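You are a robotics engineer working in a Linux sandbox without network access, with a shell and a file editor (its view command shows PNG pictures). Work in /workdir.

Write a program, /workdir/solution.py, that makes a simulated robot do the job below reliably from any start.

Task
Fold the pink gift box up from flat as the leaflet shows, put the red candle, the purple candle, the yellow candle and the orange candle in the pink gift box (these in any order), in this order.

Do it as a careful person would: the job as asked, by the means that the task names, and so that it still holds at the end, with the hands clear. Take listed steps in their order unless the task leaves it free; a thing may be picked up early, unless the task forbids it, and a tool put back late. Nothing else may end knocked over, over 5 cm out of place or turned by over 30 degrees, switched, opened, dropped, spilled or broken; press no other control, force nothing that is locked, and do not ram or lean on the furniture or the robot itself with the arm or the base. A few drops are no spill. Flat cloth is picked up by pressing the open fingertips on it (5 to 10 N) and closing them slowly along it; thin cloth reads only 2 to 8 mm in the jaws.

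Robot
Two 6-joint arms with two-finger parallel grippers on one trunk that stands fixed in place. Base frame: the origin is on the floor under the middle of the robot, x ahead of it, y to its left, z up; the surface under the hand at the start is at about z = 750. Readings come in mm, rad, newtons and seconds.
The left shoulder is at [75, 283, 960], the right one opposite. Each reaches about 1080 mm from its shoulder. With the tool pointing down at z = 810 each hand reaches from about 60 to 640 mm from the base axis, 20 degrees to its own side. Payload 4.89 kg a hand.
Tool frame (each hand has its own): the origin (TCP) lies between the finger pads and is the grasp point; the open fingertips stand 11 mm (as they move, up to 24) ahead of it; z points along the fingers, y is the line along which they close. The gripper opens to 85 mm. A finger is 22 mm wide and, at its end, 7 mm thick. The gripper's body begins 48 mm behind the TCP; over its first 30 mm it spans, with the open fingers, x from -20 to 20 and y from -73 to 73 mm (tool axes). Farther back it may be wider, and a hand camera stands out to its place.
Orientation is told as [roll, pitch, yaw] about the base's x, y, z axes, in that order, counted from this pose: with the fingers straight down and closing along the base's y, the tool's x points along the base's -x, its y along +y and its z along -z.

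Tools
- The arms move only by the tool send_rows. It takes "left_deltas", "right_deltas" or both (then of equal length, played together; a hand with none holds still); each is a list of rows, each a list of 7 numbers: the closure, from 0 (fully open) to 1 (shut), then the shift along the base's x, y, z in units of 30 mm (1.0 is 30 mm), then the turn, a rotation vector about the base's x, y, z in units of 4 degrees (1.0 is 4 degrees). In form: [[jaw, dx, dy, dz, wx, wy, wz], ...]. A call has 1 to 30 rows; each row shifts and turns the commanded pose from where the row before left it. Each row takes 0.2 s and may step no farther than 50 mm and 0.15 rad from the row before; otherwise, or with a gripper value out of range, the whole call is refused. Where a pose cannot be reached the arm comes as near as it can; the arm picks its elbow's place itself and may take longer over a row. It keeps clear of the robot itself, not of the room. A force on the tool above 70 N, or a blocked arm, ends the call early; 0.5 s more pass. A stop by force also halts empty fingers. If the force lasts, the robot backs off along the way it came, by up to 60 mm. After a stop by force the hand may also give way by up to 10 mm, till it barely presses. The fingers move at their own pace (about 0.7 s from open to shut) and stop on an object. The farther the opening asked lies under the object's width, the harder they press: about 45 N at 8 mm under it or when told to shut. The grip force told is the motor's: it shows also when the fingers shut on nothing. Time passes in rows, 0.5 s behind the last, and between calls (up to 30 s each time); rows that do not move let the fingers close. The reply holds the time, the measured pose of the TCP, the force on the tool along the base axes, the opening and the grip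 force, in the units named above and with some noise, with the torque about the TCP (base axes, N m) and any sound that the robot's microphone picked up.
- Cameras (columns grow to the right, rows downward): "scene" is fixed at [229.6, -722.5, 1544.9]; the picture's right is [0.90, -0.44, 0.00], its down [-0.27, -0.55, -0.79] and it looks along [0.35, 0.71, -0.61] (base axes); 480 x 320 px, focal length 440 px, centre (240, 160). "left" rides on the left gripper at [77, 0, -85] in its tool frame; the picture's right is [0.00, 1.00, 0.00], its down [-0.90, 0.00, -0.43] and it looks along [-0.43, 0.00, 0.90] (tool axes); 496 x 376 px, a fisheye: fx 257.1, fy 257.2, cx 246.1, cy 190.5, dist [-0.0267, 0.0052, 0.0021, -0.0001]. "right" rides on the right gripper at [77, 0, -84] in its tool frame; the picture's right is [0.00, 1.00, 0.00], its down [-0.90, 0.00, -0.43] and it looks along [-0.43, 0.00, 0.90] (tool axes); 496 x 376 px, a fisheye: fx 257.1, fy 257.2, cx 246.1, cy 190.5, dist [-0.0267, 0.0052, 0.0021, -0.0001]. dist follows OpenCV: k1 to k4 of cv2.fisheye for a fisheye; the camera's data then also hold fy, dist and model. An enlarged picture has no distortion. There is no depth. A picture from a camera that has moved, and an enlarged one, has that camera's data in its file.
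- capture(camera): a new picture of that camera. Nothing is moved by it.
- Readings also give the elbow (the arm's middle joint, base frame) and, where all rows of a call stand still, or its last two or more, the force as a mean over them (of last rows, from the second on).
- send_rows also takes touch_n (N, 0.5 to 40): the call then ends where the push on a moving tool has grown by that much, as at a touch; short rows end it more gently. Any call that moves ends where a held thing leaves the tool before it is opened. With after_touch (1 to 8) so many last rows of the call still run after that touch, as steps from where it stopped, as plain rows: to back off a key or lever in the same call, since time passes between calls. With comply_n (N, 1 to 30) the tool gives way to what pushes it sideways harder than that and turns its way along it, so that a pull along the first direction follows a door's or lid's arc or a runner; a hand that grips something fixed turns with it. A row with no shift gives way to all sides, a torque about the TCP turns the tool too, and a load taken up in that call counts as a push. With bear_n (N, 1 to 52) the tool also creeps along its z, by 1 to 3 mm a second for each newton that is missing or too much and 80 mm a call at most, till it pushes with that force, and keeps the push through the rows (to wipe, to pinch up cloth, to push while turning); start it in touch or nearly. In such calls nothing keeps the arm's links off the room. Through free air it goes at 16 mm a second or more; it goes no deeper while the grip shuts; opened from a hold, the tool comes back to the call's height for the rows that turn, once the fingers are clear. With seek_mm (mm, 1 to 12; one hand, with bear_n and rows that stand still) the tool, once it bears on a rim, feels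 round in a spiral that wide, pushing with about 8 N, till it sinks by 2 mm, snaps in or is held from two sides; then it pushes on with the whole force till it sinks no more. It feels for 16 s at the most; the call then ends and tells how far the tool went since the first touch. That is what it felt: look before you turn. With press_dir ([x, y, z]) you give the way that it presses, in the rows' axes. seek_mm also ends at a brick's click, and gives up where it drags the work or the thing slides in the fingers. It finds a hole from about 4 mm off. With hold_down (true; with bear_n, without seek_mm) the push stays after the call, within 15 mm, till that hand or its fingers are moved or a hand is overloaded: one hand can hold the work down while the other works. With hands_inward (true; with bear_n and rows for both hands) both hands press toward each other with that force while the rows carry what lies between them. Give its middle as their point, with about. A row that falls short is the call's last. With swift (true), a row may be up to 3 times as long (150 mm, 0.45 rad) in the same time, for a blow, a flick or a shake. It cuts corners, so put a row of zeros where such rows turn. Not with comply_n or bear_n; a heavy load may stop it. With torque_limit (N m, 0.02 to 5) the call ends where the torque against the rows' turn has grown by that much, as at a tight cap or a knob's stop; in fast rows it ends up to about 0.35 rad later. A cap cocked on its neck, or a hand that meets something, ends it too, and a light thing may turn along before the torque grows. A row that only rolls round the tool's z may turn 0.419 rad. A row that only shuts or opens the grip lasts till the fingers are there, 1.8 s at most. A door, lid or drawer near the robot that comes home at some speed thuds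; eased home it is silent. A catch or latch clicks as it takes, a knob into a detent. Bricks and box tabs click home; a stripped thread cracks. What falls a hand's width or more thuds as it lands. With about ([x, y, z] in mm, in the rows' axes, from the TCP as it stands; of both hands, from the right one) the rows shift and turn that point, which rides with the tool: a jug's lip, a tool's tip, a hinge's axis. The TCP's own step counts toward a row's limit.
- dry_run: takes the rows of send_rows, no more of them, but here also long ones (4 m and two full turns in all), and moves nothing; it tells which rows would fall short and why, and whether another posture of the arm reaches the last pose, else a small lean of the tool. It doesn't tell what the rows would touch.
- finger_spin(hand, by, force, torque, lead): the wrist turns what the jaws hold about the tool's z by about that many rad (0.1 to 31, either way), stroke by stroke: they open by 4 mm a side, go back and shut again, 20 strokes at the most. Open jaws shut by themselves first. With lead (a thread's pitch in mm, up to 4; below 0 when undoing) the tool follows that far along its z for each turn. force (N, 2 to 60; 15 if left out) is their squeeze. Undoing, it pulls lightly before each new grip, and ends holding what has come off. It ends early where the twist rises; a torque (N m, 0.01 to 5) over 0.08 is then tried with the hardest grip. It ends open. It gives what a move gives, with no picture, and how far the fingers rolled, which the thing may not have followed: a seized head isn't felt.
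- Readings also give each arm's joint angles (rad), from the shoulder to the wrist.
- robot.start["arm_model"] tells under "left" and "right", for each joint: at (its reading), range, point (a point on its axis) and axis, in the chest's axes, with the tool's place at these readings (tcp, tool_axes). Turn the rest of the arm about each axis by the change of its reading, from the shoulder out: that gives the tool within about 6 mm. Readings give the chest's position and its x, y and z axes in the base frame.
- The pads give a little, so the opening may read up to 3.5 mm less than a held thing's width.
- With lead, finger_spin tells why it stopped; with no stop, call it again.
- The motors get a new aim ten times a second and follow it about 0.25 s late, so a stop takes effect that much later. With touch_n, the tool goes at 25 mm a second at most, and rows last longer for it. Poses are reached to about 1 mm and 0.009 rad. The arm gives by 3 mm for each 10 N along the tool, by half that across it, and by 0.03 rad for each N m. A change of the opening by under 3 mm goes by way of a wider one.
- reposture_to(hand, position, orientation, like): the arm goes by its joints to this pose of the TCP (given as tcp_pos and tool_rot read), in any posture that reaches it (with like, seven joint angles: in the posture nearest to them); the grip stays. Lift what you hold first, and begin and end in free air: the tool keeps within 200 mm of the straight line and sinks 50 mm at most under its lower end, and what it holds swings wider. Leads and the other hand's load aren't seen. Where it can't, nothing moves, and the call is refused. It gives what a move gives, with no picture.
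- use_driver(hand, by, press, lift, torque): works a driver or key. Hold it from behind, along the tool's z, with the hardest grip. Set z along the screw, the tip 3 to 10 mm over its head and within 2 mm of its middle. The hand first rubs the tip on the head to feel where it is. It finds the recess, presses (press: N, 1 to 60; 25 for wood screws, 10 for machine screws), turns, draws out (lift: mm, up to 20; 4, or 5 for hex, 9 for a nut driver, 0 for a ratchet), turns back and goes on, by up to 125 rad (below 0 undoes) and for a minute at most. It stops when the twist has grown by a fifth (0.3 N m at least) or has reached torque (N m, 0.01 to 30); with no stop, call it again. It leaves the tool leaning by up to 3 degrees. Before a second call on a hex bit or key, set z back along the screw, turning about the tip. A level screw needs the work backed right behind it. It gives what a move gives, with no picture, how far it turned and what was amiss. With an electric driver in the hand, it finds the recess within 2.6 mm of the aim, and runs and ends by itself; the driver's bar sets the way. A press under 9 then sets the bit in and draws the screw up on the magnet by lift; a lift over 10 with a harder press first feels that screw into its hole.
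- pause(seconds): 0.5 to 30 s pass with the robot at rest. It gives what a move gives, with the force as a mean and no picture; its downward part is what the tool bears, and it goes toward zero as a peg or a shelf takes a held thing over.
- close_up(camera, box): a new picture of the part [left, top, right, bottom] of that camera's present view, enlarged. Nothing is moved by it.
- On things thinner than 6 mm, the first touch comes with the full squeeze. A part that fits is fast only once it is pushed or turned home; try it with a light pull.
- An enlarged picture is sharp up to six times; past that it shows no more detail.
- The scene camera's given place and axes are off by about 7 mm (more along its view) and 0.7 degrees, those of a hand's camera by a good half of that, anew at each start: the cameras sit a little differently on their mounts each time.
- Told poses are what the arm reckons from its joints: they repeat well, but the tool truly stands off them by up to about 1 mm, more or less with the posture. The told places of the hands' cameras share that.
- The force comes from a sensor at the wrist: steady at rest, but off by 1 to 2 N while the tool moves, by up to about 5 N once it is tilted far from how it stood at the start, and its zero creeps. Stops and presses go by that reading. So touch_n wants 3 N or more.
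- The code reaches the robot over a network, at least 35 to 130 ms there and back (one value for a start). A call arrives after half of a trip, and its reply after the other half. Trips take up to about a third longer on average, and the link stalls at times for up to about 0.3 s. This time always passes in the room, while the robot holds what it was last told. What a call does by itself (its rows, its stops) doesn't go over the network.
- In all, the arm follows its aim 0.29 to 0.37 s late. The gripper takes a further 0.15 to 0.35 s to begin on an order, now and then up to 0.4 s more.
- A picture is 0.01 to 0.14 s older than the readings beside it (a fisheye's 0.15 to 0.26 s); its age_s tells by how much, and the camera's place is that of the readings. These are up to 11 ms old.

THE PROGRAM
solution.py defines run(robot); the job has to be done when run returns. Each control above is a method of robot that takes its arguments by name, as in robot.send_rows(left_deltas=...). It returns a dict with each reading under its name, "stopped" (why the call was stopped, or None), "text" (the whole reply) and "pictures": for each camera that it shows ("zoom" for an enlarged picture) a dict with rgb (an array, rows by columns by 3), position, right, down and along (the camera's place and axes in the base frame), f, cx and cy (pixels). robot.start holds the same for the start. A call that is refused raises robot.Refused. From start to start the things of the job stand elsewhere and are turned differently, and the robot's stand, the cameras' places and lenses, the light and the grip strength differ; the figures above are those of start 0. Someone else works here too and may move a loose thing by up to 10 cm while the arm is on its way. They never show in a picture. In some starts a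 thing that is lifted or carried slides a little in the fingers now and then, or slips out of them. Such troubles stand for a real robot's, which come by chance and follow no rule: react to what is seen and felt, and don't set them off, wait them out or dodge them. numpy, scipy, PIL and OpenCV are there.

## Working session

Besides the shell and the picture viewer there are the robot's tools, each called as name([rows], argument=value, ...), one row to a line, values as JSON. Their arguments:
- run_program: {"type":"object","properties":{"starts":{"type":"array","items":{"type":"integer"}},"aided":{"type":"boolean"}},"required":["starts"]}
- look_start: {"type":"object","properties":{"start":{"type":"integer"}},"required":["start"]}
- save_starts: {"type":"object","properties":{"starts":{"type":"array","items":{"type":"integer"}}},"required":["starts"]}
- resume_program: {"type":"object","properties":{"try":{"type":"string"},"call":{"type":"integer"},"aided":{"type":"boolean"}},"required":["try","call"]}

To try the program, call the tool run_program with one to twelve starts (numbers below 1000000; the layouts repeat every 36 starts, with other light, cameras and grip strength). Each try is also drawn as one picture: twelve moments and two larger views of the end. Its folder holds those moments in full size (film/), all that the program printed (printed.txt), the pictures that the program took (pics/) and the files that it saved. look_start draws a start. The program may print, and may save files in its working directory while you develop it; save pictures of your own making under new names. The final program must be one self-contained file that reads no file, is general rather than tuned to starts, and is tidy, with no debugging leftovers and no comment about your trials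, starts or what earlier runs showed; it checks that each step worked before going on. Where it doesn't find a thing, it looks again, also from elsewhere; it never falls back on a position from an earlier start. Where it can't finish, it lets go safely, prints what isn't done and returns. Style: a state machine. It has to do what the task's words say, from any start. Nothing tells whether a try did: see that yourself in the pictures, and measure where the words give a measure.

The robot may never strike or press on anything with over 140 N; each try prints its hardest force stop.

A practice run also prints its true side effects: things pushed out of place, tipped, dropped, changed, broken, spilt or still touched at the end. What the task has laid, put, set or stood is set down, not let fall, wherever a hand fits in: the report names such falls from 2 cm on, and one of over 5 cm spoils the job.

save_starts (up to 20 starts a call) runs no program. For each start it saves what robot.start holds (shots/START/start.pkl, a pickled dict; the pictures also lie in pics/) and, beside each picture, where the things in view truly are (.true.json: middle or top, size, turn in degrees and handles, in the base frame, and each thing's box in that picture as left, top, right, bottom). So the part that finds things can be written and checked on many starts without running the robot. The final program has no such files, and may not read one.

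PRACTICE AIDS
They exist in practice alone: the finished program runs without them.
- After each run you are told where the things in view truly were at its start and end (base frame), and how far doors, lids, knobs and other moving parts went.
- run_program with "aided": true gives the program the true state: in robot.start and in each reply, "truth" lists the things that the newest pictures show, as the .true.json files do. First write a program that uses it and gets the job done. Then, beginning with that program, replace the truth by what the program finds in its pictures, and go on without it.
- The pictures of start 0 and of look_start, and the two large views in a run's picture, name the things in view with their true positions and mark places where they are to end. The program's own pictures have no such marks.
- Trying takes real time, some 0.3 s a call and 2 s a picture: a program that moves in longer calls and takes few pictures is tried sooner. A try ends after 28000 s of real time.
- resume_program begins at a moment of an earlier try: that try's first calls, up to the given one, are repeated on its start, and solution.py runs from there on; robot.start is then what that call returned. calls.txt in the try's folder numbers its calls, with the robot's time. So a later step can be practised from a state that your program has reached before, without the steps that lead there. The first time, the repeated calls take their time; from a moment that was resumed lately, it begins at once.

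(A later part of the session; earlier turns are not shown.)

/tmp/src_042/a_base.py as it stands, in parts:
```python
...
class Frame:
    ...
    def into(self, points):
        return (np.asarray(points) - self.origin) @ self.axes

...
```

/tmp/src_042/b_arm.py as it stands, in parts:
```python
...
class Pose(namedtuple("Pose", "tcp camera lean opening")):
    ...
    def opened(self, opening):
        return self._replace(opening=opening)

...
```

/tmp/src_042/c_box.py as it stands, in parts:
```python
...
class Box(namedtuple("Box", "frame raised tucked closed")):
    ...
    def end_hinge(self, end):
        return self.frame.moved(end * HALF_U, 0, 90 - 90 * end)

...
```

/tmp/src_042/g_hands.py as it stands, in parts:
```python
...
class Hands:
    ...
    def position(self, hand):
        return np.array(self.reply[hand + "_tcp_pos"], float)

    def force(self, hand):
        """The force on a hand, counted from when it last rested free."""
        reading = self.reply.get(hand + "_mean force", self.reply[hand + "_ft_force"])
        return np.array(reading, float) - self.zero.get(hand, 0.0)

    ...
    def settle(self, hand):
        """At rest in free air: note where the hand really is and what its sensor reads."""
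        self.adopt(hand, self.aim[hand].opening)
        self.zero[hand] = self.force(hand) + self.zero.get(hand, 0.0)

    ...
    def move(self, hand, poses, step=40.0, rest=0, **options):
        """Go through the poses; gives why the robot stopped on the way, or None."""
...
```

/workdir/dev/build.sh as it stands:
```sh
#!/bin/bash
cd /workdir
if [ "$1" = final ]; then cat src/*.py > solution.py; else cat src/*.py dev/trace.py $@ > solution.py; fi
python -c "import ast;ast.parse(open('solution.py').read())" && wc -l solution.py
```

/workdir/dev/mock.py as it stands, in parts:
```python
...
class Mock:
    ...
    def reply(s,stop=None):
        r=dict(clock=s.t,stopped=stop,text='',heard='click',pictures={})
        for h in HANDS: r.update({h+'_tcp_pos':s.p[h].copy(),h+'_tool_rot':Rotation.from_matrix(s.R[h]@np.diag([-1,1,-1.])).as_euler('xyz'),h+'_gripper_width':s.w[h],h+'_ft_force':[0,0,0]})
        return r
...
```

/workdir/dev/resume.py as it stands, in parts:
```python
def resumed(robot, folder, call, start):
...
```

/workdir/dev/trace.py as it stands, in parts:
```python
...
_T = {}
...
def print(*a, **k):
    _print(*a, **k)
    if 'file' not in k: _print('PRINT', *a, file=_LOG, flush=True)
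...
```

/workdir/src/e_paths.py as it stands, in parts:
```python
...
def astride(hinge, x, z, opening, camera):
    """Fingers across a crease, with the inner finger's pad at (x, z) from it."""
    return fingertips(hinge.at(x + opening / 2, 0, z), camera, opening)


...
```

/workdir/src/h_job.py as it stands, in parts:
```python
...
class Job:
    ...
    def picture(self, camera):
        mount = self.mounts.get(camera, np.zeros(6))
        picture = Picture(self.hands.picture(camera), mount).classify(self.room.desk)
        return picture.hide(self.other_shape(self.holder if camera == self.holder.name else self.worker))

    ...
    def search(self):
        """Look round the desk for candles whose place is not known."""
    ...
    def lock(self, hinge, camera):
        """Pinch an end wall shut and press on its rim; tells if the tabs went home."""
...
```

```bash
cd /workdir && cat > dev/lg.sh <<'E'
#!/bin/bash
# lg.sh run from to : compact log
awk "/$2/,/$3/" /workdir/runs/$1/log.txt | sed -E 's/<_run_code:[0-9]+//; s/stroke:[0-9]+<//; s/shift:[0-9]+<//; s/<(pack|clear):[0-9]+//; s/  +/ /g; s/the commanded pose is now the measured one//' | cut -c1-${4:-210}
E
chmod +x dev/lg.sh; grep -E "STATE|plan" runs/046_start55/log.txt | cut -c1-150 | grep -v "decide\|look" | head -24; n=$(grep "STATE fold_flap" runs/046_start55/log.txt | tail -1 | awk '{print $3}'); dev/lg.sh 046_start55 "STATE fold_flap $n" "STATE pack" | sed -E 's/ (rbe|rfe|riw|row|rwt)=[-0-9]+//g' | head -50
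```

```text
STATE survey #0 t0
  plan ('wall', 1) c22 move [0. 0. 0.] None pin [-60.   -8.    6.6] cam -161 lean 20 [-60   0] real 0.7
STATE clear #7 t19
  plan ('wall', 1) c22 move [0. 0. 0.] None pin [-60.   -8.    6.6] cam -161 lean 20 [-60   0] real 0.8
STATE pin #23 t56
STATE fold_wall #30 t76
  plan ('wall', -1) c21 move [0. 0. 0.] None pin [-60.   -6.    9.1] cam 105 lean 35 [-60   0] real 0.4
STATE pin #52 t130
STATE fold_wall #60 t151
  plan ('end', 1) c22 move [0. 0. 0.] None pin [-15.    0.    6.6] cam -180 lean 20 [] real 0.5
STATE pin #80 t204
STATE fold_ears #88 t225
STATE fold_flap #115 t287
  plan ('end', -1) c22 move [  14.6   -0.9 -140. ] (1, 180) pin [15.  -0.   6.6] cam 0 lean 20 [] real 1.2
STATE drag #141 t360
  plan ('end', -1) c22 move [0. 0. 0.] None pin [15.   0.   6.6] cam 0 lean 20 [] real 0.4
STATE pin #152 t388
STATE fold_ears #159 t407
STATE fold_flap #173 t447
STATE pack #206 t531
STATE pack #222 t561
STATE pack #238 t591
STATE pack #254 t623
STATE recover #265 t644
STATE fold_flap #173 t447
 #174 t453.3 travel:1271<lift_edge:1517<fold_flap:1608 W [-227.3 -1.7 104.9] [-0.9 -0.5 0. ] w0.0 H [-0.5 0. 37.7] bw=90 fw=86 lbe=85 lfe=85 
 #175 t455.6 lift_edge:1518<fold_flap:1608 W [-227.7 -1.7 30.7] [-0.3 -0.7 0.5] w0.0 H [-0.4 0.3 37.3] bw=90 fw=86 lbe=85 lfe=85 
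 #176 t457.7 lift_edge:1520<fold_flap:1608 W [-227.5 0.3 24. ] [-0.5 -0.2 1.5] w0.0 H [-0.2 0.4 37.2] bw=90 fw=86 lbe=85 lfe=85 
 #177 t459.2 lift_edge:1523<fold_flap:1608 W [-227.5 0.3 24. ] [0.4 0.1 5.1] w0.0 H [-0.1 0.6 37. ] bw=90 fw=86 lbe=85 lfe=85 
 #178 t460.3 lift_edge:1525<fold_flap:1608 W [-227.5 -0.2 24.2] [-0.5 -0.3 -0.5] w0.0 H [-0.2 0.4 37.1] bw=90 fw=86 lbe=85 lfe=85 
 #179 t462.6 lift_edge:1526<fold_flap:1608 W [-220.1 0.2 24.5] [-1.4 5.1 -0.6] w0.0 H [-0.4 0.2 37.2] bw=90 fw=86 lbe=85 lfe=85 
 #180 t464.0 load:1197<lift_edge:1527 W [-220.1 0.3 24. ] [-4.8 5.5 0.6] w0.0 H [-0.3 0.2 37.1] bw=90 fw=86 lbe=85 lfe=85 
 #181 t465.5 load:1197<lift_edge:1527 W [-219.9 0.2 24.5] [-1.2 6.7 -0.3] w0.0 H [-0.4 0.1 37.1] bw=90 fw=86 lbe=85 lfe=85 
 #182 t467.0 load:1197<lift_edge:1527 W [-219.8 0.2 24.1] [-3.6 8.2 -0.3] w0.0 H [-0.4 0. 37.1] bw=90 fw=86 lbe=85 lfe=85 
 #183 t471.7 lift_edge:1533<fold_flap:1608 W [-202.5 0.3 64.5] [-5.4 8.1 6. ] w0.0 H [-0.3 -0.2 36.9] bw=90 fw=86 lbe=85 lfe=85 liw=35 lwt=14 
 #184 t473.2 lift_edge:1534<fold_flap:1608 W [-230.2 0.4 71.4] [ 0.5 -0.5 -0.4] w0.0 H [-0.8 -0.4 37.4] bw=90 fw=86 lbe=85 lfe=85 liw=14 lwt=2 
 #185 t474.7 fold_flap:1610 W [-225.3 -0. 27.9] [-0.5 0.3 0.4] w0.0 H [-1.1 -0.5 38.3] bw=90 fw=86 lbe=85 lfe=85 liw=14 lwt=2 
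 #186 t479.8 fold_flap:1612 W [-156.7 0.2 98.5] [-1. 0.8 -0.2] w0.0 H [ 0.5 -2.6 37.9] bw=90 fw=86 lbe=85 lfe=85 liw=40 low=37 lwt=14 
 #187 t484.7 fold_flap:1612 W [-174.2 0.9 97.3] [ 0.3 0.1 -0.2] w40.5 H [ 0.2 -2.6 37.7] bw=90 fw=86 lbe=85 lfe=85 liw=35 low=44 lwt=12 
 #188 t490.0 fold_flap:1614 W [-101.6 -0. 97.8] [0.5 1.2 2.2] w40.5 H [ 0.5 -2.2 37.8] bw=90 fw=86 lbe=90 lfe=90 liw=39 low=90 lwt=15 
 #189 t495.1 fold_flap:1614 W [-86.9 0.1 30.2] [ 0.9 -1.4 1. ] w31.5 H [ 0.2 -2.1 37.7] bw=90 fw=86 lbe=90 lfe=90 liw=135 low=90 lwt=17 
 #190 t498.6 lock:1592<fold_flap:1615 W [-96.7 -0.3 27.2] [ 1.9 -3.4 -3. ] w9.2 H [-0.9 0.2 37.4] bw=90 fw=86 lbe=90 lfe=90 liw=123 low=91 lwt=56 
 #191 t500.7 lock:1593<fold_flap:1615 W [-94.9 0.2 30.3] [ 0.4 -1.6 -1.8] w20.0 H [-0.3 0. 37.1] bw=90 fw=86 lbe=90 lfe=90 liw=124 low=90 lwt=46 
 #192 t502.2 lock:1594<fold_flap:1615 W [-94.9 -0. 96.4] [ 0.6 0.1 -1.7] w20.0 H [-0.4 0. 37.6] bw=90 fw=86 lbe=87 lfe=86 liw=75 low=52 lwt=27 
 #193 t503.7 lock:1595<fold_flap:1615 W [-93.2 -0.2 91.7] [-2.3 1.8 4.2] w9.2 H [-0.6 -0.1 37.5] bw=90 fw=86 lbe=87 lfe=85 liw=75 low=50 lwt=28 
 #194 t507.0 lock:1596<fold_flap:1615 W [-91.3 0.3 80.2] [-5. -2.3 20.6] w0.0 H [-0. 0.3 37. ] bw=90 fw=87 lbe=86 lfe=87 liw=92 low=42 lwt=32 
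 #195 t508.5 load:1197<lock:1597 W [-91.2 0.2 80.2] [ 0.7 -1. 20.7] w0.0 H [-0.3 0.3 37.3] bw=90 fw=87 lbe=86 lfe=89 liw=92 low=42 lwt=32 
 #196 t509.7 lock:1599<fold_flap:1615 W [-91.8 -1. 87.2] [ 0.3 -0.1 0.2] w0.0 H [ 0. -0.5 2.5] bw=90 fw=87 lbe=86 lfe=85 liw=82 low=40 lwt=28 STOP stopped in row 3 (left hand)
 #197 t512.1 load:1197<stroke:1508 W [-91.8 -1.5 87. ] [ 0.7 0. -0.4] w0.0 H [-5.3 -4.3 26.8] bw=90 fw=87 lbe=86 lfe=85 liw=82 low=40 lwt=28 
 #198 t514.0 load:1197<stroke:1508 W [-91.8 -1.6 87. ] [ 0.8 -0.2 -0.3] w0.0 H [-2.4 -1.2 31.8] bw=90 fw=87 lbe=86 lfe=85 liw=82 low=40 lwt=28 
 #199 t515.7 load:1197<stroke:1508 W [-91.8 -1.6 87. ] [ 0.8 0.2 -0.7] w0.0 H [-1.2 -2.2 36. ] bw=90 fw=87 lbe=86 lfe=85 liw=82 low=40 lwt=28 
 #200 t517.2 load:1197<stroke:1508 W [-91.8 -1.6 87. ] [ 0.9 0. -0.5] w0.0 H [-0.3 0.2 37.4] bw=90 fw=87 lbe=86 lfe=85 liw=82 low=40 lwt=28 
 #201 t518.3 lock:1599<fold_flap:1615 W [-92.7 -0.3 104.2] [ 0.9 -0.7 -1.7] w0.0 H [-0.4 -0.1 38.1] bw=90 fw=87 lbe=86 lfe=85 liw=75 low=40 lwt=27 
 #202 t520.9 travel:1271<view:1309<view_box:1318 W [-17.6 92.7 254.2] [ 0.5 -0.2 -0.8] w0.0 H [-0.6 0.3 37.6] bw=90 fw=87 lbe=86 lfe=85 liw=75 low=40 lwt=27 
 candles r[ 144. -102.]e1 p[245. -58.]e1 y[ 306. -676.]e0 o[ 244. -167.]e1
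 locate [-1, 1] [(-1, -1), (-1, 1), (1, -1), (1, 1)] [-1, 1] [434.6 231.7 -65.3] ang [92.6 90.8] n 43 score 11340 err [36.1 0.3] 0.3 age 0 
 locate failed 25
STATE look #203 t521
 #204 t529.0 travel:1271<withdraw:1277<look:1380 W [ 20.4 94.8 253.6] [ 0.9 -0.6 -0.5] w0.0 H [ 0.3 -0.8 0.9] bw=90 fw=87 lbe=86 lfe=85 liw=75 low=40 lwt=27 
 #205 t530.7 travel:1271<view:1309<view_box:1318 W [ -0.1 46.9 253.6] [ 0.5 -0.5 -0.8] w0.0 H [ 0.4 -0.6 0.6] bw=90 fw=87 lbe=86 lfe=85 liw=75 low=40 lwt=27 
 candles r[ 144. -102.]e1 p[245. -58.]e1 y[ 306. -677.]e1 o[ 244. -166.]e1
 locate [-1, 1] [(-1, -1), (-1, 1), (1, -1), (1, 1)] [-1, 1] [429.8 229.9 -65.9] ang [88.9 94.6] n 74 score 15242 err [37. 4.5] 0.9 age 0 
STATE decide #206 t531
STATE pack #206 t531
```

```bash
cd /workdir && dev/lg.sh 046_start55 "STATE fold_flap #115" "STATE look" | sed -E 's/ (lbe|lfe|bw|fw)=[-0-9]+//g; s/H \[[^]]*\]//' | sed -n 5,26p; for r in runs/04[256]_start*; do echo -n "${r#runs/} "; awk '/STATE fold_flap/{f=1} f&&/lock:.*<fold_flap/{ if(!p){print prev; p=1}} /STATE look/{f=0;p=0} {prev=$0}' $r/log.txt | grep -oE "[lr](iw|wt)=[0-9]+" | tr '\n' ' '; echo; done
```

```text
 #119 t299.7 lift_edge:1525<fold_flap:1608 W [227.8 -0.5 24.1] [0.9 0.5 1.6] w0.0  rbe=84 rfe=83 
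 #120 t302.0 lift_edge:1526<fold_flap:1608 W [220.4 -0.2 24.3] [-0.4 3.4 0.5] w0.0  rbe=84 rfe=83 
 #121 t303.5 load:1197<lift_edge:1527 W [220.3 -0.1 24.6] [ 2.5 5.9 -0.2] w0.0  rbe=84 rfe=83 
 #122 t305.0 load:1197<lift_edge:1527 W [220.1 -0. 24.5] [ 3. 8.6 -0.5] w0.0  rbe=84 rfe=83 
 #123 t309.7 lift_edge:1533<fold_flap:1608 W [202.8 -0.1 65.2] [0.3 8.5 5.3] w0.0  rbe=83 rfe=83 riw=33 rwt=16 
 #124 t311.1 lift_edge:1534<fold_flap:1608 W [230. 0.1 71.3] [-0.4 -0.3 -0.1] w0.0  rbe=83 rfe=83 riw=13 rwt=2 
 #125 t312.6 fold_flap:1610 W [226.1 -0.2 26.8] [0.1 0.4 0. ] w0.0  rbe=83 rfe=83 riw=13 rwt=2 
 #126 t317.7 fold_flap:1612 W [156.5 0.1 99.5] [ 0.1 1.4 -0.6] w0.0  rbe=84 rfe=83 riw=38 row=38 rwt=16 
 #127 t322.6 fold_flap:1612 W [173.4 0.6 97.8] [-0.4 0.1 0.4] w40.5  rbe=84 rfe=83 riw=35 row=44 rwt=14 
 #128 t327.9 fold_flap:1614 W [100. 0.9 98.2] [2.2 0. 2.7] w40.7  rbe=90 rfe=90 riw=37 row=90 rwt=16 
 #129 t333.0 fold_flap:1614 W [85.5 0.9 30.5] [-0.3 -1.8 2.1] w31.5  rbe=89 rfe=89 riw=58 row=89 rwt=98 
 #130 t336.0 lock:1592<fold_flap:1615 W [94.9 1. 31.8] [0. 2.5 3.6] w9.2  rbe=90 rfe=90 riw=109 row=90 rwt=71 
 #131 t338.5 lock:1593<fold_flap:1615 W [93.8 0.6 31.2] [-0.3 -0.2 0.3] w20.5  rbe=90 rfe=90 riw=104 row=90 rwt=75 
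 #132 t340.0 lock:1594<fold_flap:1615 W [93.8 1.4 96.5] [-0.6 -0.2 -0.6] w20.5  rbe=90 rfe=90 riw=104 row=90 rwt=75 
 #133 t341.5 lock:1595<fold_flap:1615 W [90.8 1.4 91.1] [-0.5 -0.1 -0.1] w0.0  rbe=90 rfe=90 riw=104 row=90 rwt=75 
 #134 t344.8 lock:1596<fold_flap:1615 W [90.5 1. 79.3] [-3.9 0.1 18.2] w0.0  rbe=90 rfe=90 riw=88 row=90 rwt=92 click, click 
 #135 t346.2 load:1197<lock:1597 W [90.4 1.1 78.9] [-1.5 -0.5 19.3] w0.0  rbe=90 rfe=90 riw=86 row=90 rwt=95 
 #136 t347.5 lock:1599<fold_flap:1615 W [ 90.7 1. 104.9] [-0.3 -0.1 -0.2] w0.0  rbe=90 rfe=90 riw=86 row=90 rwt=93 
 #137 t350.1 travel:1271<view:1309<view_box:1318 W [ 12.5 -94.1 255.1] [-0.9 -0.5 0.1] w0.0  rbe=90 rfe=90 riw=86 row=89 rwt=93 
 candles r[ 144. -102.]e1 p[245. -58.]e1 y[ 306. -678.]e2 o[ 244. -167.]e1
 locate [-1, 1] [(1, -1), (1, 1)] [1] [437.2 201.3 74. ] ang [89.3 90. ] n 52 score 11493 err [1.3 1.6] -0.0 age 0 
 locate [-1, 1] [(1, -1), (1, 1)] [] [413.5 110.4 69.8] ang [83.7 99.3] n 41 score 9808 err [94.6 10.9] 4.2 age 0 
042_start1 
042_start14 
042_start2 
042_start22 
042_start33 
042_start6 
045_start14 liw=60 lwt=98 liw=91 lwt=88 riw=58 rwt=98 
045_start15 riw=60 rwt=98 liw=59 lwt=98 riw=91 rwt=88 
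045_start17 riw=58 rwt=98 liw=56 lwt=99 riw=90 rwt=90 
045_start18 riw=59 rwt=98 liw=65 lwt=90 riw=92 rwt=88 
045_start34 riw=60 rwt=98 liw=60 lwt=98 riw=91 rwt=88 
045_start9 liw=60 lwt=98 liw=91 lwt=88 riw=59 rwt=99 
046_start36 liw=58 lwt=97 liw=90 lwt=90 riw=57 rwt=99 
046_start40 liw=58 lwt=98 liw=91 lwt=88 riw=58 rwt=99 
046_start41 liw=58 lwt=99 liw=92 lwt=87 riw=60 rwt=98 
046_start43 riw=59 rwt=98 liw=57 lwt=99 riw=91 rwt=88 
046_start44 riw=58 rwt=99 liw=58 lwt=98 riw=88 rwt=92 
046_start46 liw=60 lwt=98 liw=91 lwt=89 riw=60 rwt=98 
046_start48 liw=60 lwt=98 liw=90 lwt=89 riw=58 rwt=99 
046_start49 liw=58 lwt=99 liw=86 lwt=93 riw=58 rwt=99 
046_start50 liw=60 lwt=98 liw=91 lwt=89 riw=57 rwt=99 
046_start55 riw=58 rwt=98 liw=135 lwt=17 riw=86 rwt=93 
046_start56 riw=58 rwt=98 liw=57 lwt=99 riw=93 rwt=87 
046_start57 liw=61 lwt=98 liw=91 lwt=88 riw=57 rwt=98 
```

```bash
cd /workdir && cat > dev/flapstat.py <<'E'
import re,sys,glob
for r in sorted(sum((glob.glob('/workdir/runs/%s'%a) for a in sys.argv[1:]),[])):
    L=open(r+'/log.txt').read().split('\n'); i=0; err=''
    for i,l in enumerate(L):
        if 'locate' in l and 'err' in l and not 'locate' in L[i-1]: err=re.search(r'err (\[.*?\])',l)[1]
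        if l.startswith('STATE fold_flap'):
            seq=[]; 
            for m in L[i+1:]:
                if not m.startswith('   #'): break
                seq.append(m)
            before=dict(re.findall(r'([lr](?:iw|wt|ow))=(\d+)',seq[0])); k=[c for c in 'lr' if c+'iw' not in before]
            out=[]
            for m in seq:
                d=dict(re.findall(r'([lr](?:iw|wt|ow))=(\d+)',m)); c=[c for c in k if c+'iw' in d]
                if c: c=c[0]; out.append('%s/%s'%(d[c+'iw'],d.get(c+'wt',0)))
            u=float(re.search(r'W \[\s*(\S+)',seq[0])[1])
            print(r.split('/')[-1][4:],'%+d'%(1 if u>0 else -1),err,' '.join(out[:2]+out[3:9]),out[-1])
E
python dev/flapstat.py '04[56]_start*'; cat dev/resume.py; cat /tmp/x1.py | head -30
```

```text
start14 -1 [ 1.8 -2.4] 20/26 6/9 19/34 17/31 16/32 60/98 108/72 102/77 91/88
start14 +1 [0.5 0.9] 25/24 9/8 23/28 21/25 22/29 58/98 109/71 103/76 90/90
start15 +1 [-0.8  0.4] 32/18 12/4 36/20 31/16 33/19 60/98 108/72 103/76 91/88
start15 -1 [-0.8  1.1] 31/18 12/5 33/21 30/18 31/21 59/98 109/71 102/77 89/90
start17 -1 [ 0.3 -1.4] 31/18 12/5 36/21 32/18 33/20 58/98 108/72 102/76 90/90
start17 +1 [1.7 0.1] 25/23 9/8 25/28 22/24 24/28 56/99 109/71 102/77 87/92
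start18 +1 [-0.7  1.1] 25/23 9/8 23/27 20/24 22/27 59/98 109/71 102/77 91/88
start18 -1 [-0.5 -2.9] 29/20 10/6 27/20 25/18 29/22 65/90 109/72 102/76 85/94
start34 +1 [-0.1  0.4] 34/18 14/5 33/19 31/17 33/19 60/98 108/72 103/76 91/88
start34 -1 [-0.3  0.4] 31/19 12/6 32/22 29/19 30/21 60/98 108/72 102/77 91/88
start9 +1 [-0.6 -1.4] 25/25 9/9 23/32 21/29 21/30 60/98 108/72 102/77 91/88
start9 +1 [-0.9  0.6] 17/32 4/12 14/41 12/38 12/39 59/99 108/72 102/77 91/88
start36 +1 [ 0.1 -0.6] 32/18 13/5 35/20 32/18 34/20 58/97 111/69 109/70 89/90
start36 +1 [-0.5  1.4] 27/22 10/8 26/25 24/22 25/26 57/99 108/72 101/78 85/94
start40 -1 [ 0.5 -0.5] 28/20 10/6 29/24 25/21 27/24 58/98 109/71 102/77 91/88
start40 +1 [ 0.8 -0.3] 17/32 4/12 14/36 12/33 12/36 58/99 108/72 102/78 91/88
start41 -1 [0.7 0.9] 24/25 8/8 23/31 21/29 21/31 58/99 109/71 104/75 92/88
start41 +1 [-0.3 -0.5] 17/33 4/13 14/42 14/43 14/56 60/98 109/71 103/76 90/89
start43 +1 [ 0.5 -4.3] 26/22 9/7 28/30 27/29 29/36 59/98 108/72 103/76 91/88
start43 +1 [ 0.3 -1.4] 27/22 10/7 28/28 25/24 26/26 57/99 108/72 104/75 91/88
start44 -1 [-0.5 -0.7] 26/23 10/8 25/26 21/22 24/27 58/99 109/71 102/77 88/92
start44 +1 [-0.  -1.6] 16/31 3/12 13/45 13/47 13/59 58/98 108/72 103/76 91/88
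start46 +1 [-0.6  2.7] 31/17 12/4 33/17 28/14 33/18 60/98 110/71 103/76 90/89
start46 -1 [1.  1.4] 29/19 11/6 31/22 28/20 29/22 60/98 109/71 103/76 91/88
start48 -1 [1.9 1.2] 30/19 12/6 31/21 28/18 30/22 60/98 109/72 102/77 90/89
start48 +1 [-1.9 -0.8] 26/23 9/8 24/30 22/27 21/28 58/99 108/72 102/78 90/89
start49 -1 [0.6 0.1] 29/20 10/6 32/24 28/21 29/24 58/99 109/72 102/77 86/93
start49 -1 [-0.1 -0.7] 17/32 4/12 14/39 13/37 12/39 58/99 109/72 102/77 89/90
start50 -1 [ 1.8 -0.1] 27/21 9/6 28/27 25/24 25/26 60/98 108/72 102/77 90/89
start50 +1 [0.7 1.6] 28/21 10/7 29/25 25/21 26/24 57/99 108/72 102/77 90/89
start55 +1 [0.4 1.3] 33/16 13/2 38/16 35/14 37/16 58/98 109/71 104/75 86/93
start55 -1 [-0.6 -1.1] 35/14 14/2 40/14 35/12 39/15 135/17 123/56 124/46 75/27
start56 +1 [ 0.9 -0.5] 31/20 12/6 31/23 29/21 30/23 58/98 108/72 102/76 92/87
start56 +1 [-0.  -1.6] 25/24 9/8 24/31 21/28 22/30 57/99 108/72 101/78 88/92
start57 -1 [ 2.3 -3.1] 32/18 12/4 36/21 32/18 35/20 61/98 109/71 103/76 91/88
start57 +1 [1.4 1.5] 32/18 13/5 36/18 34/16 37/19 57/98 109/72 104/75 89/90


def resumed(robot, folder, call, start):
    st = _pickle.load(open('/workdir/runs/%s/state_%d.pkl' % (folder, call), 'rb'))
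    s0 = _pickle.load(open('/workdir/shots/%d/start.pkl' % (start % 36), 'rb'))
    j = Job.__new__(Job); j.robot = robot; j.hands = Hands(robot); j.pictures = []
    F = lambda p: Frame(p, p[2])
    j.room = Room(F(st['desk']), F(st['leaflet'])); j.room.candles = st['candles']
    middle = j.room.desk.at(200, -DESK_WIDTH / 2)
    j.worker, j.holder = sorted((Arm(h, s0) for h in HANDS), key=lambda a: a.distance(middle))
    j.planner = Planner(j.room, j.worker, j.holder)
    j.resting = {a.name: j.planner.resting_pose(a) for a in (j.worker, j.holder)}
    j.mounts = st['mounts']; b = st['box']; j.box = Box(F(b[0]), *b[1:]); j.angles = {1: 90, -1: 90}; j.steps = []
    j.pinning = j.pressing = j.in_hand = None; j.packed = st['packed']; j.shifts = j.setbacks = 0
    _J.append(j); _truth(robot.start)
    return j


def run(robot):
    j = resumed(robot, '042_start22', 122, 22); H = j.hands; hand = j.worker.name
    hinge = j.box.end_hinge(1); cam = H.aim[hand].camera
    def show(tag):
        H.picture(hand); print(tag, H.force(hand), j.box.frame.into(H.position(hand)), {k: t.get('now') for k, t in _T.items() if 'right' in k and 'ear' not in k}, H.reply.get('heard'))
    H.settle(hand)
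    print({k: j.box.frame.into(t['centre']) for k, t in _T.items() if 'centre' in t and 'candle' not in k and 'shirt' not in k})
    for x, z in ((-5, 48), (-5, 46), (-5, 44), (-9, 48), (-9, 46), (-9, 44)):
        H.move(hand, [astride(hinge, x, 62, 0, cam)], step=6, rest=1)
        H.move(hand, [astride(hinge, x, z, 0, cam)], step=2, rest=4); show((x, z))
        H.move(hand, [astride(hinge, x, 62, 0, cam)], step=6, rest=3); show('up')
```

```bash
cd /workdir && grep -c "click" runs/04[256]_start*/log.txt | awk -F: '{printf "%s ", $2}'; grep -h "click" runs/04[256]_start*/log.txt | grep -oE "click.*" | sort | uniq -c; sed -n '185,189p' runs/046_start55/calls.txt | cut -c1-100
cat > /tmp/x1.py <<'E'


def run(robot):
    j = resumed(robot, '046_start55', 173, 55); H = j.hands; hand = j.worker.name
    hinge = j.box.end_hinge(-1); cam = H.aim[hand].camera
    H.aim[hand] = H.aim[hand].opened(40); H.aim[j.holder.name] = H.aim[j.holder.name].opened(0)
    H.settle(hand)
    def show(tag):
        print(tag, H.force(hand), [round(_T[k]['now']) for k in ('left outer wall', 'left wall top', 'left inner wall')], H.reply.get('heard') or '')
    way = ((40, 76, 40), (24, 76, 40), (10, 74, 40), (2, 72, 40), (-4, 70, 40), (-8, 67, 40), (-11, 63, 40), (-15, 59, 40), (-21, 56, 40), (-26, 51, 40),
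           (-27, 44, 36), (-27, 36, 32), (-28, 24, 34), (-28, 14, 33), (-27, 6, 31))
    for s in way:
        H.move(hand, [astride(hinge, *s, cam)], step=4, rest=1); show(s)
    j.pressing = 38 * Z; j.hands.zero[j.holder.name] = 0 * Z
    print(j.lock(hinge, cam)); show('end')
E
dev/build.sh dev/resume.py /tmp/x1.py
```

```text
2 2 2 2 2 2 2 2 2 2 2 2 2 2 2 2 2 2 2 2 2 1 2 2      47 click, click 
185 474.7 s send_rows
186 479.8 s send_rows
187 484.7 s send_rows
188 490.0 s send_rows
189 495.1 s send_rows
1864 solution.py
```

resume_program(try="046_start55", call=187, aided=true)

```text
start 55: the program ran to its end; ended at 524 s after 22 calls; force stops 0; side effects: gift box is still touched; picture: runs/047_start55/film.png
truly, at the start (base frame, mm): pink gift box middle [438.0, 204.0, 751.0], turned 74.0 degrees; red candle middle [400.0, 568.0, 769.0], turned -53.0 degrees; pink gift box inside top [434.0, 205.0, 753.0], turned 74.0 degrees; purple candle middle [499.0, 612.0, 769.0], turned -30.0 degrees; yellow candle middle [560.0, -6.0, 769.0], turned 16.0 degrees; orange candle middle [470.0, 1.0, 769.0], turned 129.0 degrees; pink gift box right back ear middle [384.0, 349.0, 751.0], turned to 0.0 degrees (shut 90.0, open 0.0); pink gift box right inner wall middle [488.0, 382.0, 751.0], turned to 0.0 degrees (shut 90.0, open 0.0); pink gift box right wall top middle [480.0, 353.0, 751.0], turned to 0.0 degrees (shut 90.0, open 0.0); pink gift box right outer wall middle [472.0, 325.0, 751.0], turned to 0.0 degrees (shut 90.0, open 0.0); pink gift box left wall top middle [396.0, 55.0, 751.0], turned to 0.0 degrees (shut 90.0, open 0.0); pink gift box left outer wall middle [404.0, 84.0, 751.0], turned to 0.0 degrees (shut 90.0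, open 0.0); pink gift box left inner wall middle [388.0, 27.0, 751.0], turned to 0.0 degrees (shut 90.0, open 0.0); pink gift box left back ear middle [316.0, 110.0, 751.0], turned to 0.0 degrees (shut 90.0, open 0.0); pink gift box left front ear middle [493.0, 60.0, 751.0], turned to 0.0 degrees (shut 90.0, open 0.0); pink gift box back wall middle [349.0, 230.0, 751.0], turned to 0.0 degrees (shut 90.0, open 0.0)
truly, at the end (base frame, mm): pink gift box middle [450.0, 198.0, 751.0], turned -65.0 degrees; red candle middle [400.0, 568.0, 769.0], turned -53.0 degrees; pink gift box inside top [454.0, 200.0, 753.0], turned -65.0 degrees; purple candle middle [499.0, 612.0, 769.0], turned -30.0 degrees; yellow candle middle [560.0, -6.0, 769.0], turned 16.0 degrees; orange candle middle [499.0, 504.0, 769.0], turned -171.0 degrees; pink gift box left inner wall middle [402.0, 304.0, 807.0], turned to 80.0 degrees (shut 90.0, open 0.0); pink gift box right inner wall middle [488.0, 115.0, 778.0], turned to 86.1 degrees (shut 90.0, open 0.0); pink gift box back wall middle [511.0, 226.0, 778.0], turned to 89.9 degrees (shut 90.0, open 0.0); pink gift box front wall middle [389.0, 170.0, 778.0], turned to 86.8 degrees (shut 90.0, open 0.0); pink gift box right outer wall middle [491.0, 109.0, 778.0], turned to 89.5 degrees (shut 90.0, open 0.0); pink gift box right wall top middle [490.0, 112.0, 804.0], turned to 93.1 degrees (shut 90.0, open 0.0); pink gift box left wall top middle [393.0, 324.0, 791.0], turned to 27.2 degrees (shut 90.0, open 0.0); pink gift box right back ear middle [524.0, 127.0, 777.0], turned to 89.6 degrees (shut 90.0, open 0.0); pink gift box right front ear middle [455.0, 96.0, 778.0], turned to 89.5 degrees (shut 90.0, open 0.0); pink gift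 box left front ear middle [375.0, 271.0, 778.0], turned to 85.4 degrees (shut 90.0, open 0.0)
truly, parts that move: pink gift box right back ear turns from 90 (shut) to 0 (open) degrees: 0 at the start, -53.3 to 142.6 on the way, 89.6 at the end; pink gift box right inner wall turns from 90 (shut) to 0 (open) degrees: 0 at the start, 0 to 109.2 on the way, 86.1 at the end; pink gift box right wall top turns from 90 (shut) to 0 (open) degrees: 0 at the start, 0 to 97.8 on the way, 93.1 at the end; pink gift box right outer wall turns from 90 (shut) to 0 (open) degrees: 0 at the start, 0 to 90.5 on the way, 89.5 at the end; pink gift box left wall top turns from 90 (shut) to 0 (open) degrees: 0 at the start, 0 to 56.8 on the way, 27.2 at the end; pink gift box left outer wall turns from 90 (shut) to 0 (open) degrees: 0 at the start, -0.1 to 90.5 on the way, 43.3 at the end; pink gift box left inner wall turns from 90 (shut) to 0 (open) degrees: 0 at the start, 0 to 136.6 on the way, 80 at the end; pink gift box left back ear turns from 90 (shut) to 0 (open) degrees: 0 at the start, -53.3 to 144.2 on the way, 86.5 at the end
(40, 76, 40) [0.1 1.9 0.2] [52, 14, 40] 
(24, 76, 40) [-0.5  1.6  2.6] [61, 16, 44] 
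(10, 74, 40) [0.5 1.2 1.8] [70, 16, 48] 
(2, 72, 40) [-1.3  0.5  3.3] [73, 17, 51] 
(-4, 70, 40) [-0.5 -0.1  3.7] [75, 17, 54] 
(-8, 67, 40) [-1.2 -0.3  3.9] [74, 17, 62] 
(-11, 63, 40) [-0.8  0.3  3.9] [73, 17, 68] 
(-15, 59, 40) [0.3 0.7 2.8] [73, 17, 73] 
(-21, 56, 40) [-0.5  0.2  3.3] [76, 17, 75] 
(-26, 51, 40) [-0.8  0.2  3.9] [80, 17, 83] 
(-27, 44, 36) [0.2 0.  3. ] [84, 15, 107] 
(-27, 36, 32) [-0.1  0.3  1.6] [86, 12, 121] 
(-28, 24, 34) [ 1.7 -1.9  0.9] [88, 14, 130] 
(-28, 14, 33) [ 0.9 -2.3  1.4] [90, 13, 136] 
(-27, 6, 31) [-0.2 -2.7 -0.9] [90, 13, 137] 
True
end [ 0.5 -0.7 -1.7] [43, 27, 80]
```

```bash
cd /workdir && python - <<'E'
s=open('/tmp/x1.py').read()
a=s.index('    way = ('); b=s.index('    for s in way')
s=s[:a]+'''    way = ((54, 60, 40), (36, 60, 40), (22, 60, 40), (14, 60, 40), (8, 60, 40), (5, 60, 40), (2, 60, 40), (-2, 60, 40), (-8, 60, 40), (-16, 60, 40), (-22, 57, 40), (-26, 51, 40),
           (-27, 44, 36), (-27, 36, 32), (-28, 24, 34), (-28, 14, 33), (-27, 6, 31))
'''+s[b:]
s=s.replace("print(tag, H.force(hand),","print(tag, H.force(hand) @ hinge.axes, hinge.into(H.position(hand)),")
open('/tmp/x1.py','w').write(s)
E
dev/build.sh dev/resume.py /tmp/x1.py
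```

```text
1864 solution.py
```

resume_program(try="046_start55", call=187, aided=true)

```text
start 55: the program ran to its end; ended at 550 s after 30 calls; force stops 0; side effects: gift box is still touched; gift box left inner is still touched; picture: runs/048_start55/film.png
truly, at the start (base frame, mm): pink gift box middle [438.0, 204.0, 751.0], turned 74.0 degrees; red candle middle [400.0, 568.0, 769.0], turned -53.0 degrees; pink gift box inside top [434.0, 205.0, 753.0], turned 74.0 degrees; purple candle middle [499.0, 612.0, 769.0], turned -30.0 degrees; yellow candle middle [560.0, -6.0, 769.0], turned 16.0 degrees; orange candle middle [470.0, 1.0, 769.0], turned 129.0 degrees; pink gift box right back ear middle [384.0, 349.0, 751.0], turned to 0.0 degrees (shut 90.0, open 0.0); pink gift box right inner wall middle [488.0, 382.0, 751.0], turned to 0.0 degrees (shut 90.0, open 0.0); pink gift box right wall top middle [480.0, 353.0, 751.0], turned to 0.0 degrees (shut 90.0, open 0.0); pink gift box right outer wall middle [472.0, 325.0, 751.0], turned to 0.0 degrees (shut 90.0, open 0.0); pink gift box left wall top middle [396.0, 55.0, 751.0], turned to 0.0 degrees (shut 90.0, open 0.0); pink gift box left outer wall middle [404.0, 84.0, 751.0], turned to 0.0 degrees (shut 90.0, open 0.0); pink gift box left inner wall middle [388.0, 27.0, 751.0], turned to 0.0 degrees (shut 90.0, open 0.0); pink gift box left back ear middle [316.0, 110.0, 751.0], turned to 0.0 degrees (shut 90.0, open 0.0); pink gift box left front ear middle [493.0, 60.0, 751.0], turned to 0.0 degrees (shut 90.0, open 0.0); pink gift box back wall middle [349.0, 230.0, 751.0], turned to 0.0 degrees (shut 90.0, open 0.0)
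truly, at the end (base frame, mm): pink gift box middle [451.0, 198.0, 751.0], turned -66.0 degrees; red candle middle [400.0, 568.0, 769.0], turned -53.0 degrees; pink gift box inside top [455.0, 199.0, 753.0], turned -66.0 degrees; purple candle middle [499.0, 612.0, 769.0], turned -30.0 degrees; yellow candle middle [560.0, -6.0, 769.0], turned 16.0 degrees; orange candle middle [499.0, 504.0, 769.0], turned -171.0 degrees; pink gift box left inner wall middle [407.0, 294.0, 813.0], turned to 39.8 degrees (shut 90.0, open 0.0); pink gift box left wall top middle [398.0, 316.0, 797.0], turned to 56.8 degrees (shut 90.0, open 0.0); pink gift box right inner wall middle [489.0, 115.0, 778.0], turned to 86.2 degrees (shut 90.0, open 0.0); pink gift box front wall middle [389.0, 170.0, 778.0], turned to 86.5 degrees (shut 90.0, open 0.0); pink gift box back wall middle [512.0, 225.0, 778.0], turned to 89.7 degrees (shut 90.0, open 0.0); pink gift box left outer wall middle [404.0, 302.0, 773.0], turned to 52.6 degrees (shut 90.0, open 0.0); pink gift box left front ear middle [376.0, 270.0, 779.0], turned to 85.4 degrees (shut 90.0, open 0.0); pink gift box right outer wall middle [492.0, 108.0, 778.0], turned to 89.5 degrees (shut 90.0, open 0.0); pink gift box left back ear middle [445.0, 301.0, 777.0], turned to 87.1 degrees (shut 90.0, open 0.0); pink gift box right wall top middle [491.0, 111.0, 804.0], turned to 93.0 degrees (shut 90.0, open 0.0)
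truly, parts that move: pink gift box right back ear turns from 90 (shut) to 0 (open) degrees: 0 at the start, 0 to 0 on the way, 0 at the end; pink gift box right inner wall turns from 90 (shut) to 0 (open) degrees: 0 at the start, 0 to 86.2 on the way, 86.2 at the end; pink gift box right wall top turns from 90 (shut) to 0 (open) degrees: 0 at the start, 0 to 93.1 on the way, 93 at the end; pink gift box right outer wall turns from 90 (shut) to 0 (open) degrees: 0 at the start, 0 to 89.5 on the way, 89.5 at the end; pink gift box left wall top turns from 90 (shut) to 0 (open) degrees: 0 at the start, 0 to 97.5 on the way, 56.8 at the end; pink gift box left outer wall turns from 90 (shut) to 0 (open) degrees: 0 at the start, 0 to 90.5 on the way, 52.6 at the end; pink gift box left inner wall turns from 90 (shut) to 0 (open) degrees: 0 at the start, 0 to 120.7 on the way, 39.8 at the end; pink gift box left back ear turns from 90 (shut) to 0 (open) degrees: 0 at the start, 0 to 90.1 on the way, 87.1 at the end
(54, 60, 40) [ 1.2 -0.9  0.3] [73.9  0.6 82.6] [47, 11, 34] 
(36, 60, 40) [2.5 0.9 2.7] [55.7  0.6 83.4] [61, 13, 36] 
(22, 60, 40) [1.3 1.1 2.1] [41.6  0.8 83.4] [78, 9, 27] 
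(14, 60, 40) [1.  0.2 1.5] [33.6  0.3 83.2] [86, 7, 24] 
(8, 60, 40) [1.6 1.  1.3] [27.5  0.5 83. ] [90, 7, 24] 
(5, 60, 40) [1.8 2.4 1.7] [24.6  0.5 82.9] [90, 8, 24] 
(2, 60, 40) [3.9 1.4 0.2] [21.8  0.3 82.5] [90, 10, 26] 
(-2, 60, 40) [2.9 1.4 0.3] [17.9  0.5 82.7] [90, 11, 29] 
(-8, 60, 40) [ 4.5 -0.3  0.6] [12.2 -0.1 82.6] [90, 13, 32] 
(-16, 60, 40) [ 4.  -0.7  1.1] [ 4.2  0.2 83.4] [90, 15, 35] 
(-22, 57, 40) [3.5 1.4 2. ] [-1.6 -0.6 80.3] [90, 17, 40] 
(-26, 51, 40) [1.6 0.5 3.4] [-6.4 -0.5 75. ] [90, 22, 43] 
(-27, 44, 36) [-0.8  0.5  5.3] [-9.8 -0.7 68.7] [89, 24, 50] 
(-27, 36, 32) [ 3.9  0.6 13.3] [-11.2  -0.9  64. ] [90, 23, 57] 
(-28, 24, 34) [ 3.  -1.2  9. ] [-10.7  -0.9  50.3] [90, 23, 77] 
(-28, 14, 33) [ 8.9  0.9 16.5] [-10.1  -1.   42.7] [90, 20, 91] 
(-27, 6, 31) [ 9.   1.5 23.8] [-10.   -1.2  38.2] [90, 27, 118] 
True
end [-0.3 -0.2 -1.4] [-7.   1.5 92.1] [53, 57, 40]
```

```bash
cd /workdir; ls runs/048_start55 runs/048_start55/film; sed -n 1,40p runs/048_start55/log.txt | cut -c1-200 | head -8
```

```text
runs/048_start55:
calls.txt
film
film.png
log.txt
printed.txt
solution.py

runs/048_start55/film:
00_480s.png
01_480s.png
02_508s.png
03_508s.png
04_508s.png
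05_508s.png
06_536s.png
07_536s.png
08_536s.png
09_536s.png
10_550s.png
11_550s.png
   #1 t486.4 _run_code:88<_run_module_as_main:203 W [-172.2   -0.6   82.6] [0.3 1.5 0.3] w40.0 H [-0.4 -1.6 37.1] bw=90 fw=86 lfe=85 liw=34 low=47 lwt=11 rfe=90 riw=86 row=90 rwt=93  
PRINT (54, 60, 40) [ 1.2 -0.9  0.3] [73.9  0.6 82.6] [47, 11, 34] 
   #2 t488.3 _run_code:88<_run_module_as_main:203 W [-154.    -0.6   83.4] [-1.9  1.9  2.7] w40.0 H [-0.3 -1.6 36.7] bw=90 fw=86 lfe=86 liw=36 low=61 lwt=13 rfe=90 riw=86 row=90 rwt=93  
PRINT (36, 60, 40) [2.5 0.9 2.7] [55.7  0.6 83.4] [61, 13, 36] 
   #3 t490.0 _run_code:88<_run_module_as_main:203 W [-139.9   -0.8   83.4] [-1.5  0.7  2.1] w40.5 H [-0.4 -1.5 36.9] bw=90 fw=86 lbe=89 lfe=88 liw=27 low=78 lwt=9 rfe=90 riw=86 row=90 rwt=93  
PRINT (22, 60, 40) [1.3 1.1 2.1] [41.6  0.8 83.4] [78, 9, 27] 
   #4 t491.3 _run_code:88<_run_module_as_main:203 W [-131.9   -0.3   83.2] [-0.6  0.8  1.5] w40.5 H [-0.3 -1.3 37.1] bw=90 fw=86 lbe=89 lfe=89 liw=24 low=86 lwt=7 rfe=90 riw=86 row=90 rwt=93  
PRINT (14, 60, 40) [1.  0.2 1.5] [33.6  0.3 83.2] [86, 7, 24] 
```

View /workdir/runs/048_start55/film.png

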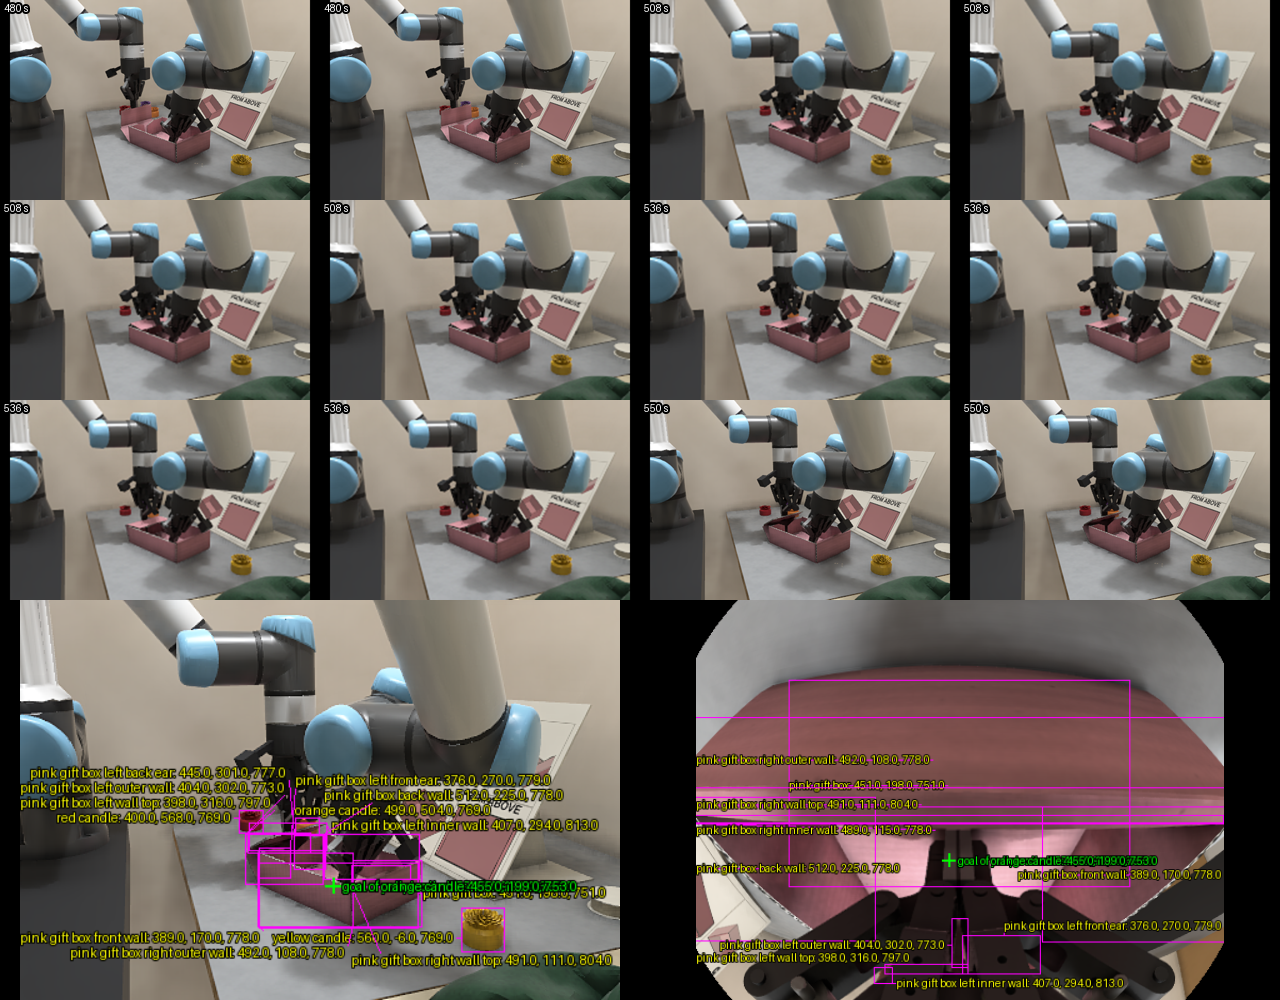

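```bash
cd /workdir && python - <<'E'
s=open('/tmp/x1.py').read()
a=s.index('    way = (')
s=s[:a]+'''    way = ((54, 60, 40), (22, 60, 40), (8, 60, 40), (2, 60, 40), (-8, 60, 40), (-22, 57, 40))
    for s in way:
        H.move(hand, [astride(hinge, *s, cam)], step=4, rest=3); show(s); H.picture(hand)
'''
open('/tmp/x1.py','w').write(s)
E
dev/build.sh dev/resume.py /tmp/x1.py
```

```text
1861 solution.py
```

resume_program(try="046_start55", call=187, aided=true)

```text
start 55: the program ran to its end; ended at 498 s after 12 calls; force stops 0; side effects: gift box is still touched; gift box left inner is still touched; picture: runs/049_start55/film.png
truly, at the start (base frame, mm): pink gift box middle [438.0, 204.0, 751.0], turned 74.0 degrees; red candle middle [400.0, 568.0, 769.0], turned -53.0 degrees; pink gift box inside top [434.0, 205.0, 753.0], turned 74.0 degrees; purple candle middle [499.0, 612.0, 769.0], turned -30.0 degrees; yellow candle middle [560.0, -6.0, 769.0], turned 16.0 degrees; orange candle middle [470.0, 1.0, 769.0], turned 129.0 degrees; pink gift box right back ear middle [384.0, 349.0, 751.0], turned to 0.0 degrees (shut 90.0, open 0.0); pink gift box right inner wall middle [488.0, 382.0, 751.0], turned to 0.0 degrees (shut 90.0, open 0.0); pink gift box right wall top middle [480.0, 353.0, 751.0], turned to 0.0 degrees (shut 90.0, open 0.0); pink gift box right outer wall middle [472.0, 325.0, 751.0], turned to 0.0 degrees (shut 90.0, open 0.0); pink gift box left wall top middle [396.0, 55.0, 751.0], turned to 0.0 degrees (shut 90.0, open 0.0); pink gift box left outer wall middle [404.0, 84.0, 751.0], turned to 0.0 degrees (shut 90.0, open 0.0); pink gift box left inner wall middle [388.0, 27.0, 751.0], turned to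 0.0 degrees (shut 90.0, open 0.0); pink gift box left back ear middle [316.0, 110.0, 751.0], turned to 0.0 degrees (shut 90.0, open 0.0); pink gift box left front ear middle [493.0, 60.0, 751.0], turned to 0.0 degrees (shut 90.0, open 0.0); pink gift box back wall middle [349.0, 230.0, 751.0], turned to 0.0 degrees (shut 90.0, open 0.0)
truly, at the end (base frame, mm): pink gift box middle [451.0, 198.0, 751.0], turned -65.0 degrees; red candle middle [400.0, 568.0, 769.0], turned -53.0 degrees; pink gift box inside top [454.0, 199.0, 753.0], turned -65.0 degrees; purple candle middle [499.0, 612.0, 769.0], turned -30.0 degrees; yellow candle middle [560.0, -6.0, 769.0], turned 16.0 degrees; pink gift box left wall top middle [411.0, 286.0, 808.0], turned to 17.3 degrees (shut 90.0, open 0.0); pink gift box left inner wall middle [420.0, 265.0, 825.0], turned to 39.5 degrees (shut 90.0, open 0.0); pink gift box left outer wall middle [410.0, 287.0, 778.0], turned to 90.5 degrees (shut 90.0, open 0.0); pink gift box left back ear middle [445.0, 299.0, 777.0], turned to 90.1 degrees (shut 90.0, open 0.0); pink gift box left front ear middle [376.0, 268.0, 779.0], turned to 90.1 degrees (shut 90.0, open 0.0); pink gift box right inner wall middle [489.0, 115.0, 778.0], turned to 86.1 degrees (shut 90.0, open 0.0); pink gift box back wall middle [511.0, 225.0, 778.0], turned to 89.7 degrees (shut 90.0, open 0.0); pink gift box front wall middle [389.0, 169.0, 778.0], turned to 85.9 degrees (shut 90.0, open 0.0); pink gift box right outer wall middle [492.0, 108.0, 778.0], turned to 89.5 degrees (shut 90.0, open 0.0); pink gift box right wall top middle [490.0, 111.0, 804.0], turned to 93.1 degrees (shut 90.0, open 0.0); pink gift box right front ear middle [455.0, 95.0,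 779.0], turned to 89.5 degrees (shut 90.0, open 0.0)
truly, parts that move: pink gift box right back ear turns from 90 (shut) to 0 (open) degrees: 0 at the start, 0 to 0 on the way, 0 at the end; pink gift box right inner wall turns from 90 (shut) to 0 (open) degrees: 0 at the start, 0 to 86.1 on the way, 86.1 at the end; pink gift box right wall top turns from 90 (shut) to 0 (open) degrees: 0 at the start, 0 to 93.1 on the way, 93.1 at the end; pink gift box right outer wall turns from 90 (shut) to 0 (open) degrees: 0 at the start, 0 to 89.5 on the way, 89.5 at the end; pink gift box left wall top turns from 90 (shut) to 0 (open) degrees: 0 at the start, 0 to 17.3 on the way, 17.3 at the end; pink gift box left outer wall turns from 90 (shut) to 0 (open) degrees: 0 at the start, 0 to 90.5 on the way, 90.5 at the end; pink gift box left inner wall turns from 90 (shut) to 0 (open) degrees: 0 at the start, 0 to 39.5 on the way, 39.5 at the end; pink gift box left back ear turns from 90 (shut) to 0 (open) degrees: 0 at the start, 0 to 90.1 on the way, 90.1 at the end
(54, 60, 40) [ 1.2 -0.6  0.5] [73.9  0.6 82.5] [47, 11, 34] 
(22, 60, 40) [1.5 0.4 1.7] [41.6  0.  83.3] [78, 9, 27] 
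(8, 60, 40) [1.9 0.4 1.6] [27.5  0.  83. ] [90, 7, 24] 
(2, 60, 40) [2.8 1.5 0.4] [22.  -0.1 82.5] [90, 9, 26] 
(-8, 60, 40) [3.7 0.1 0.8] [12.4  0.  82.6] [90, 13, 32] 
(-22, 57, 40) [4.5 1.2 1.3] [-1.5 -1.  80.2] [90, 17, 40]
```

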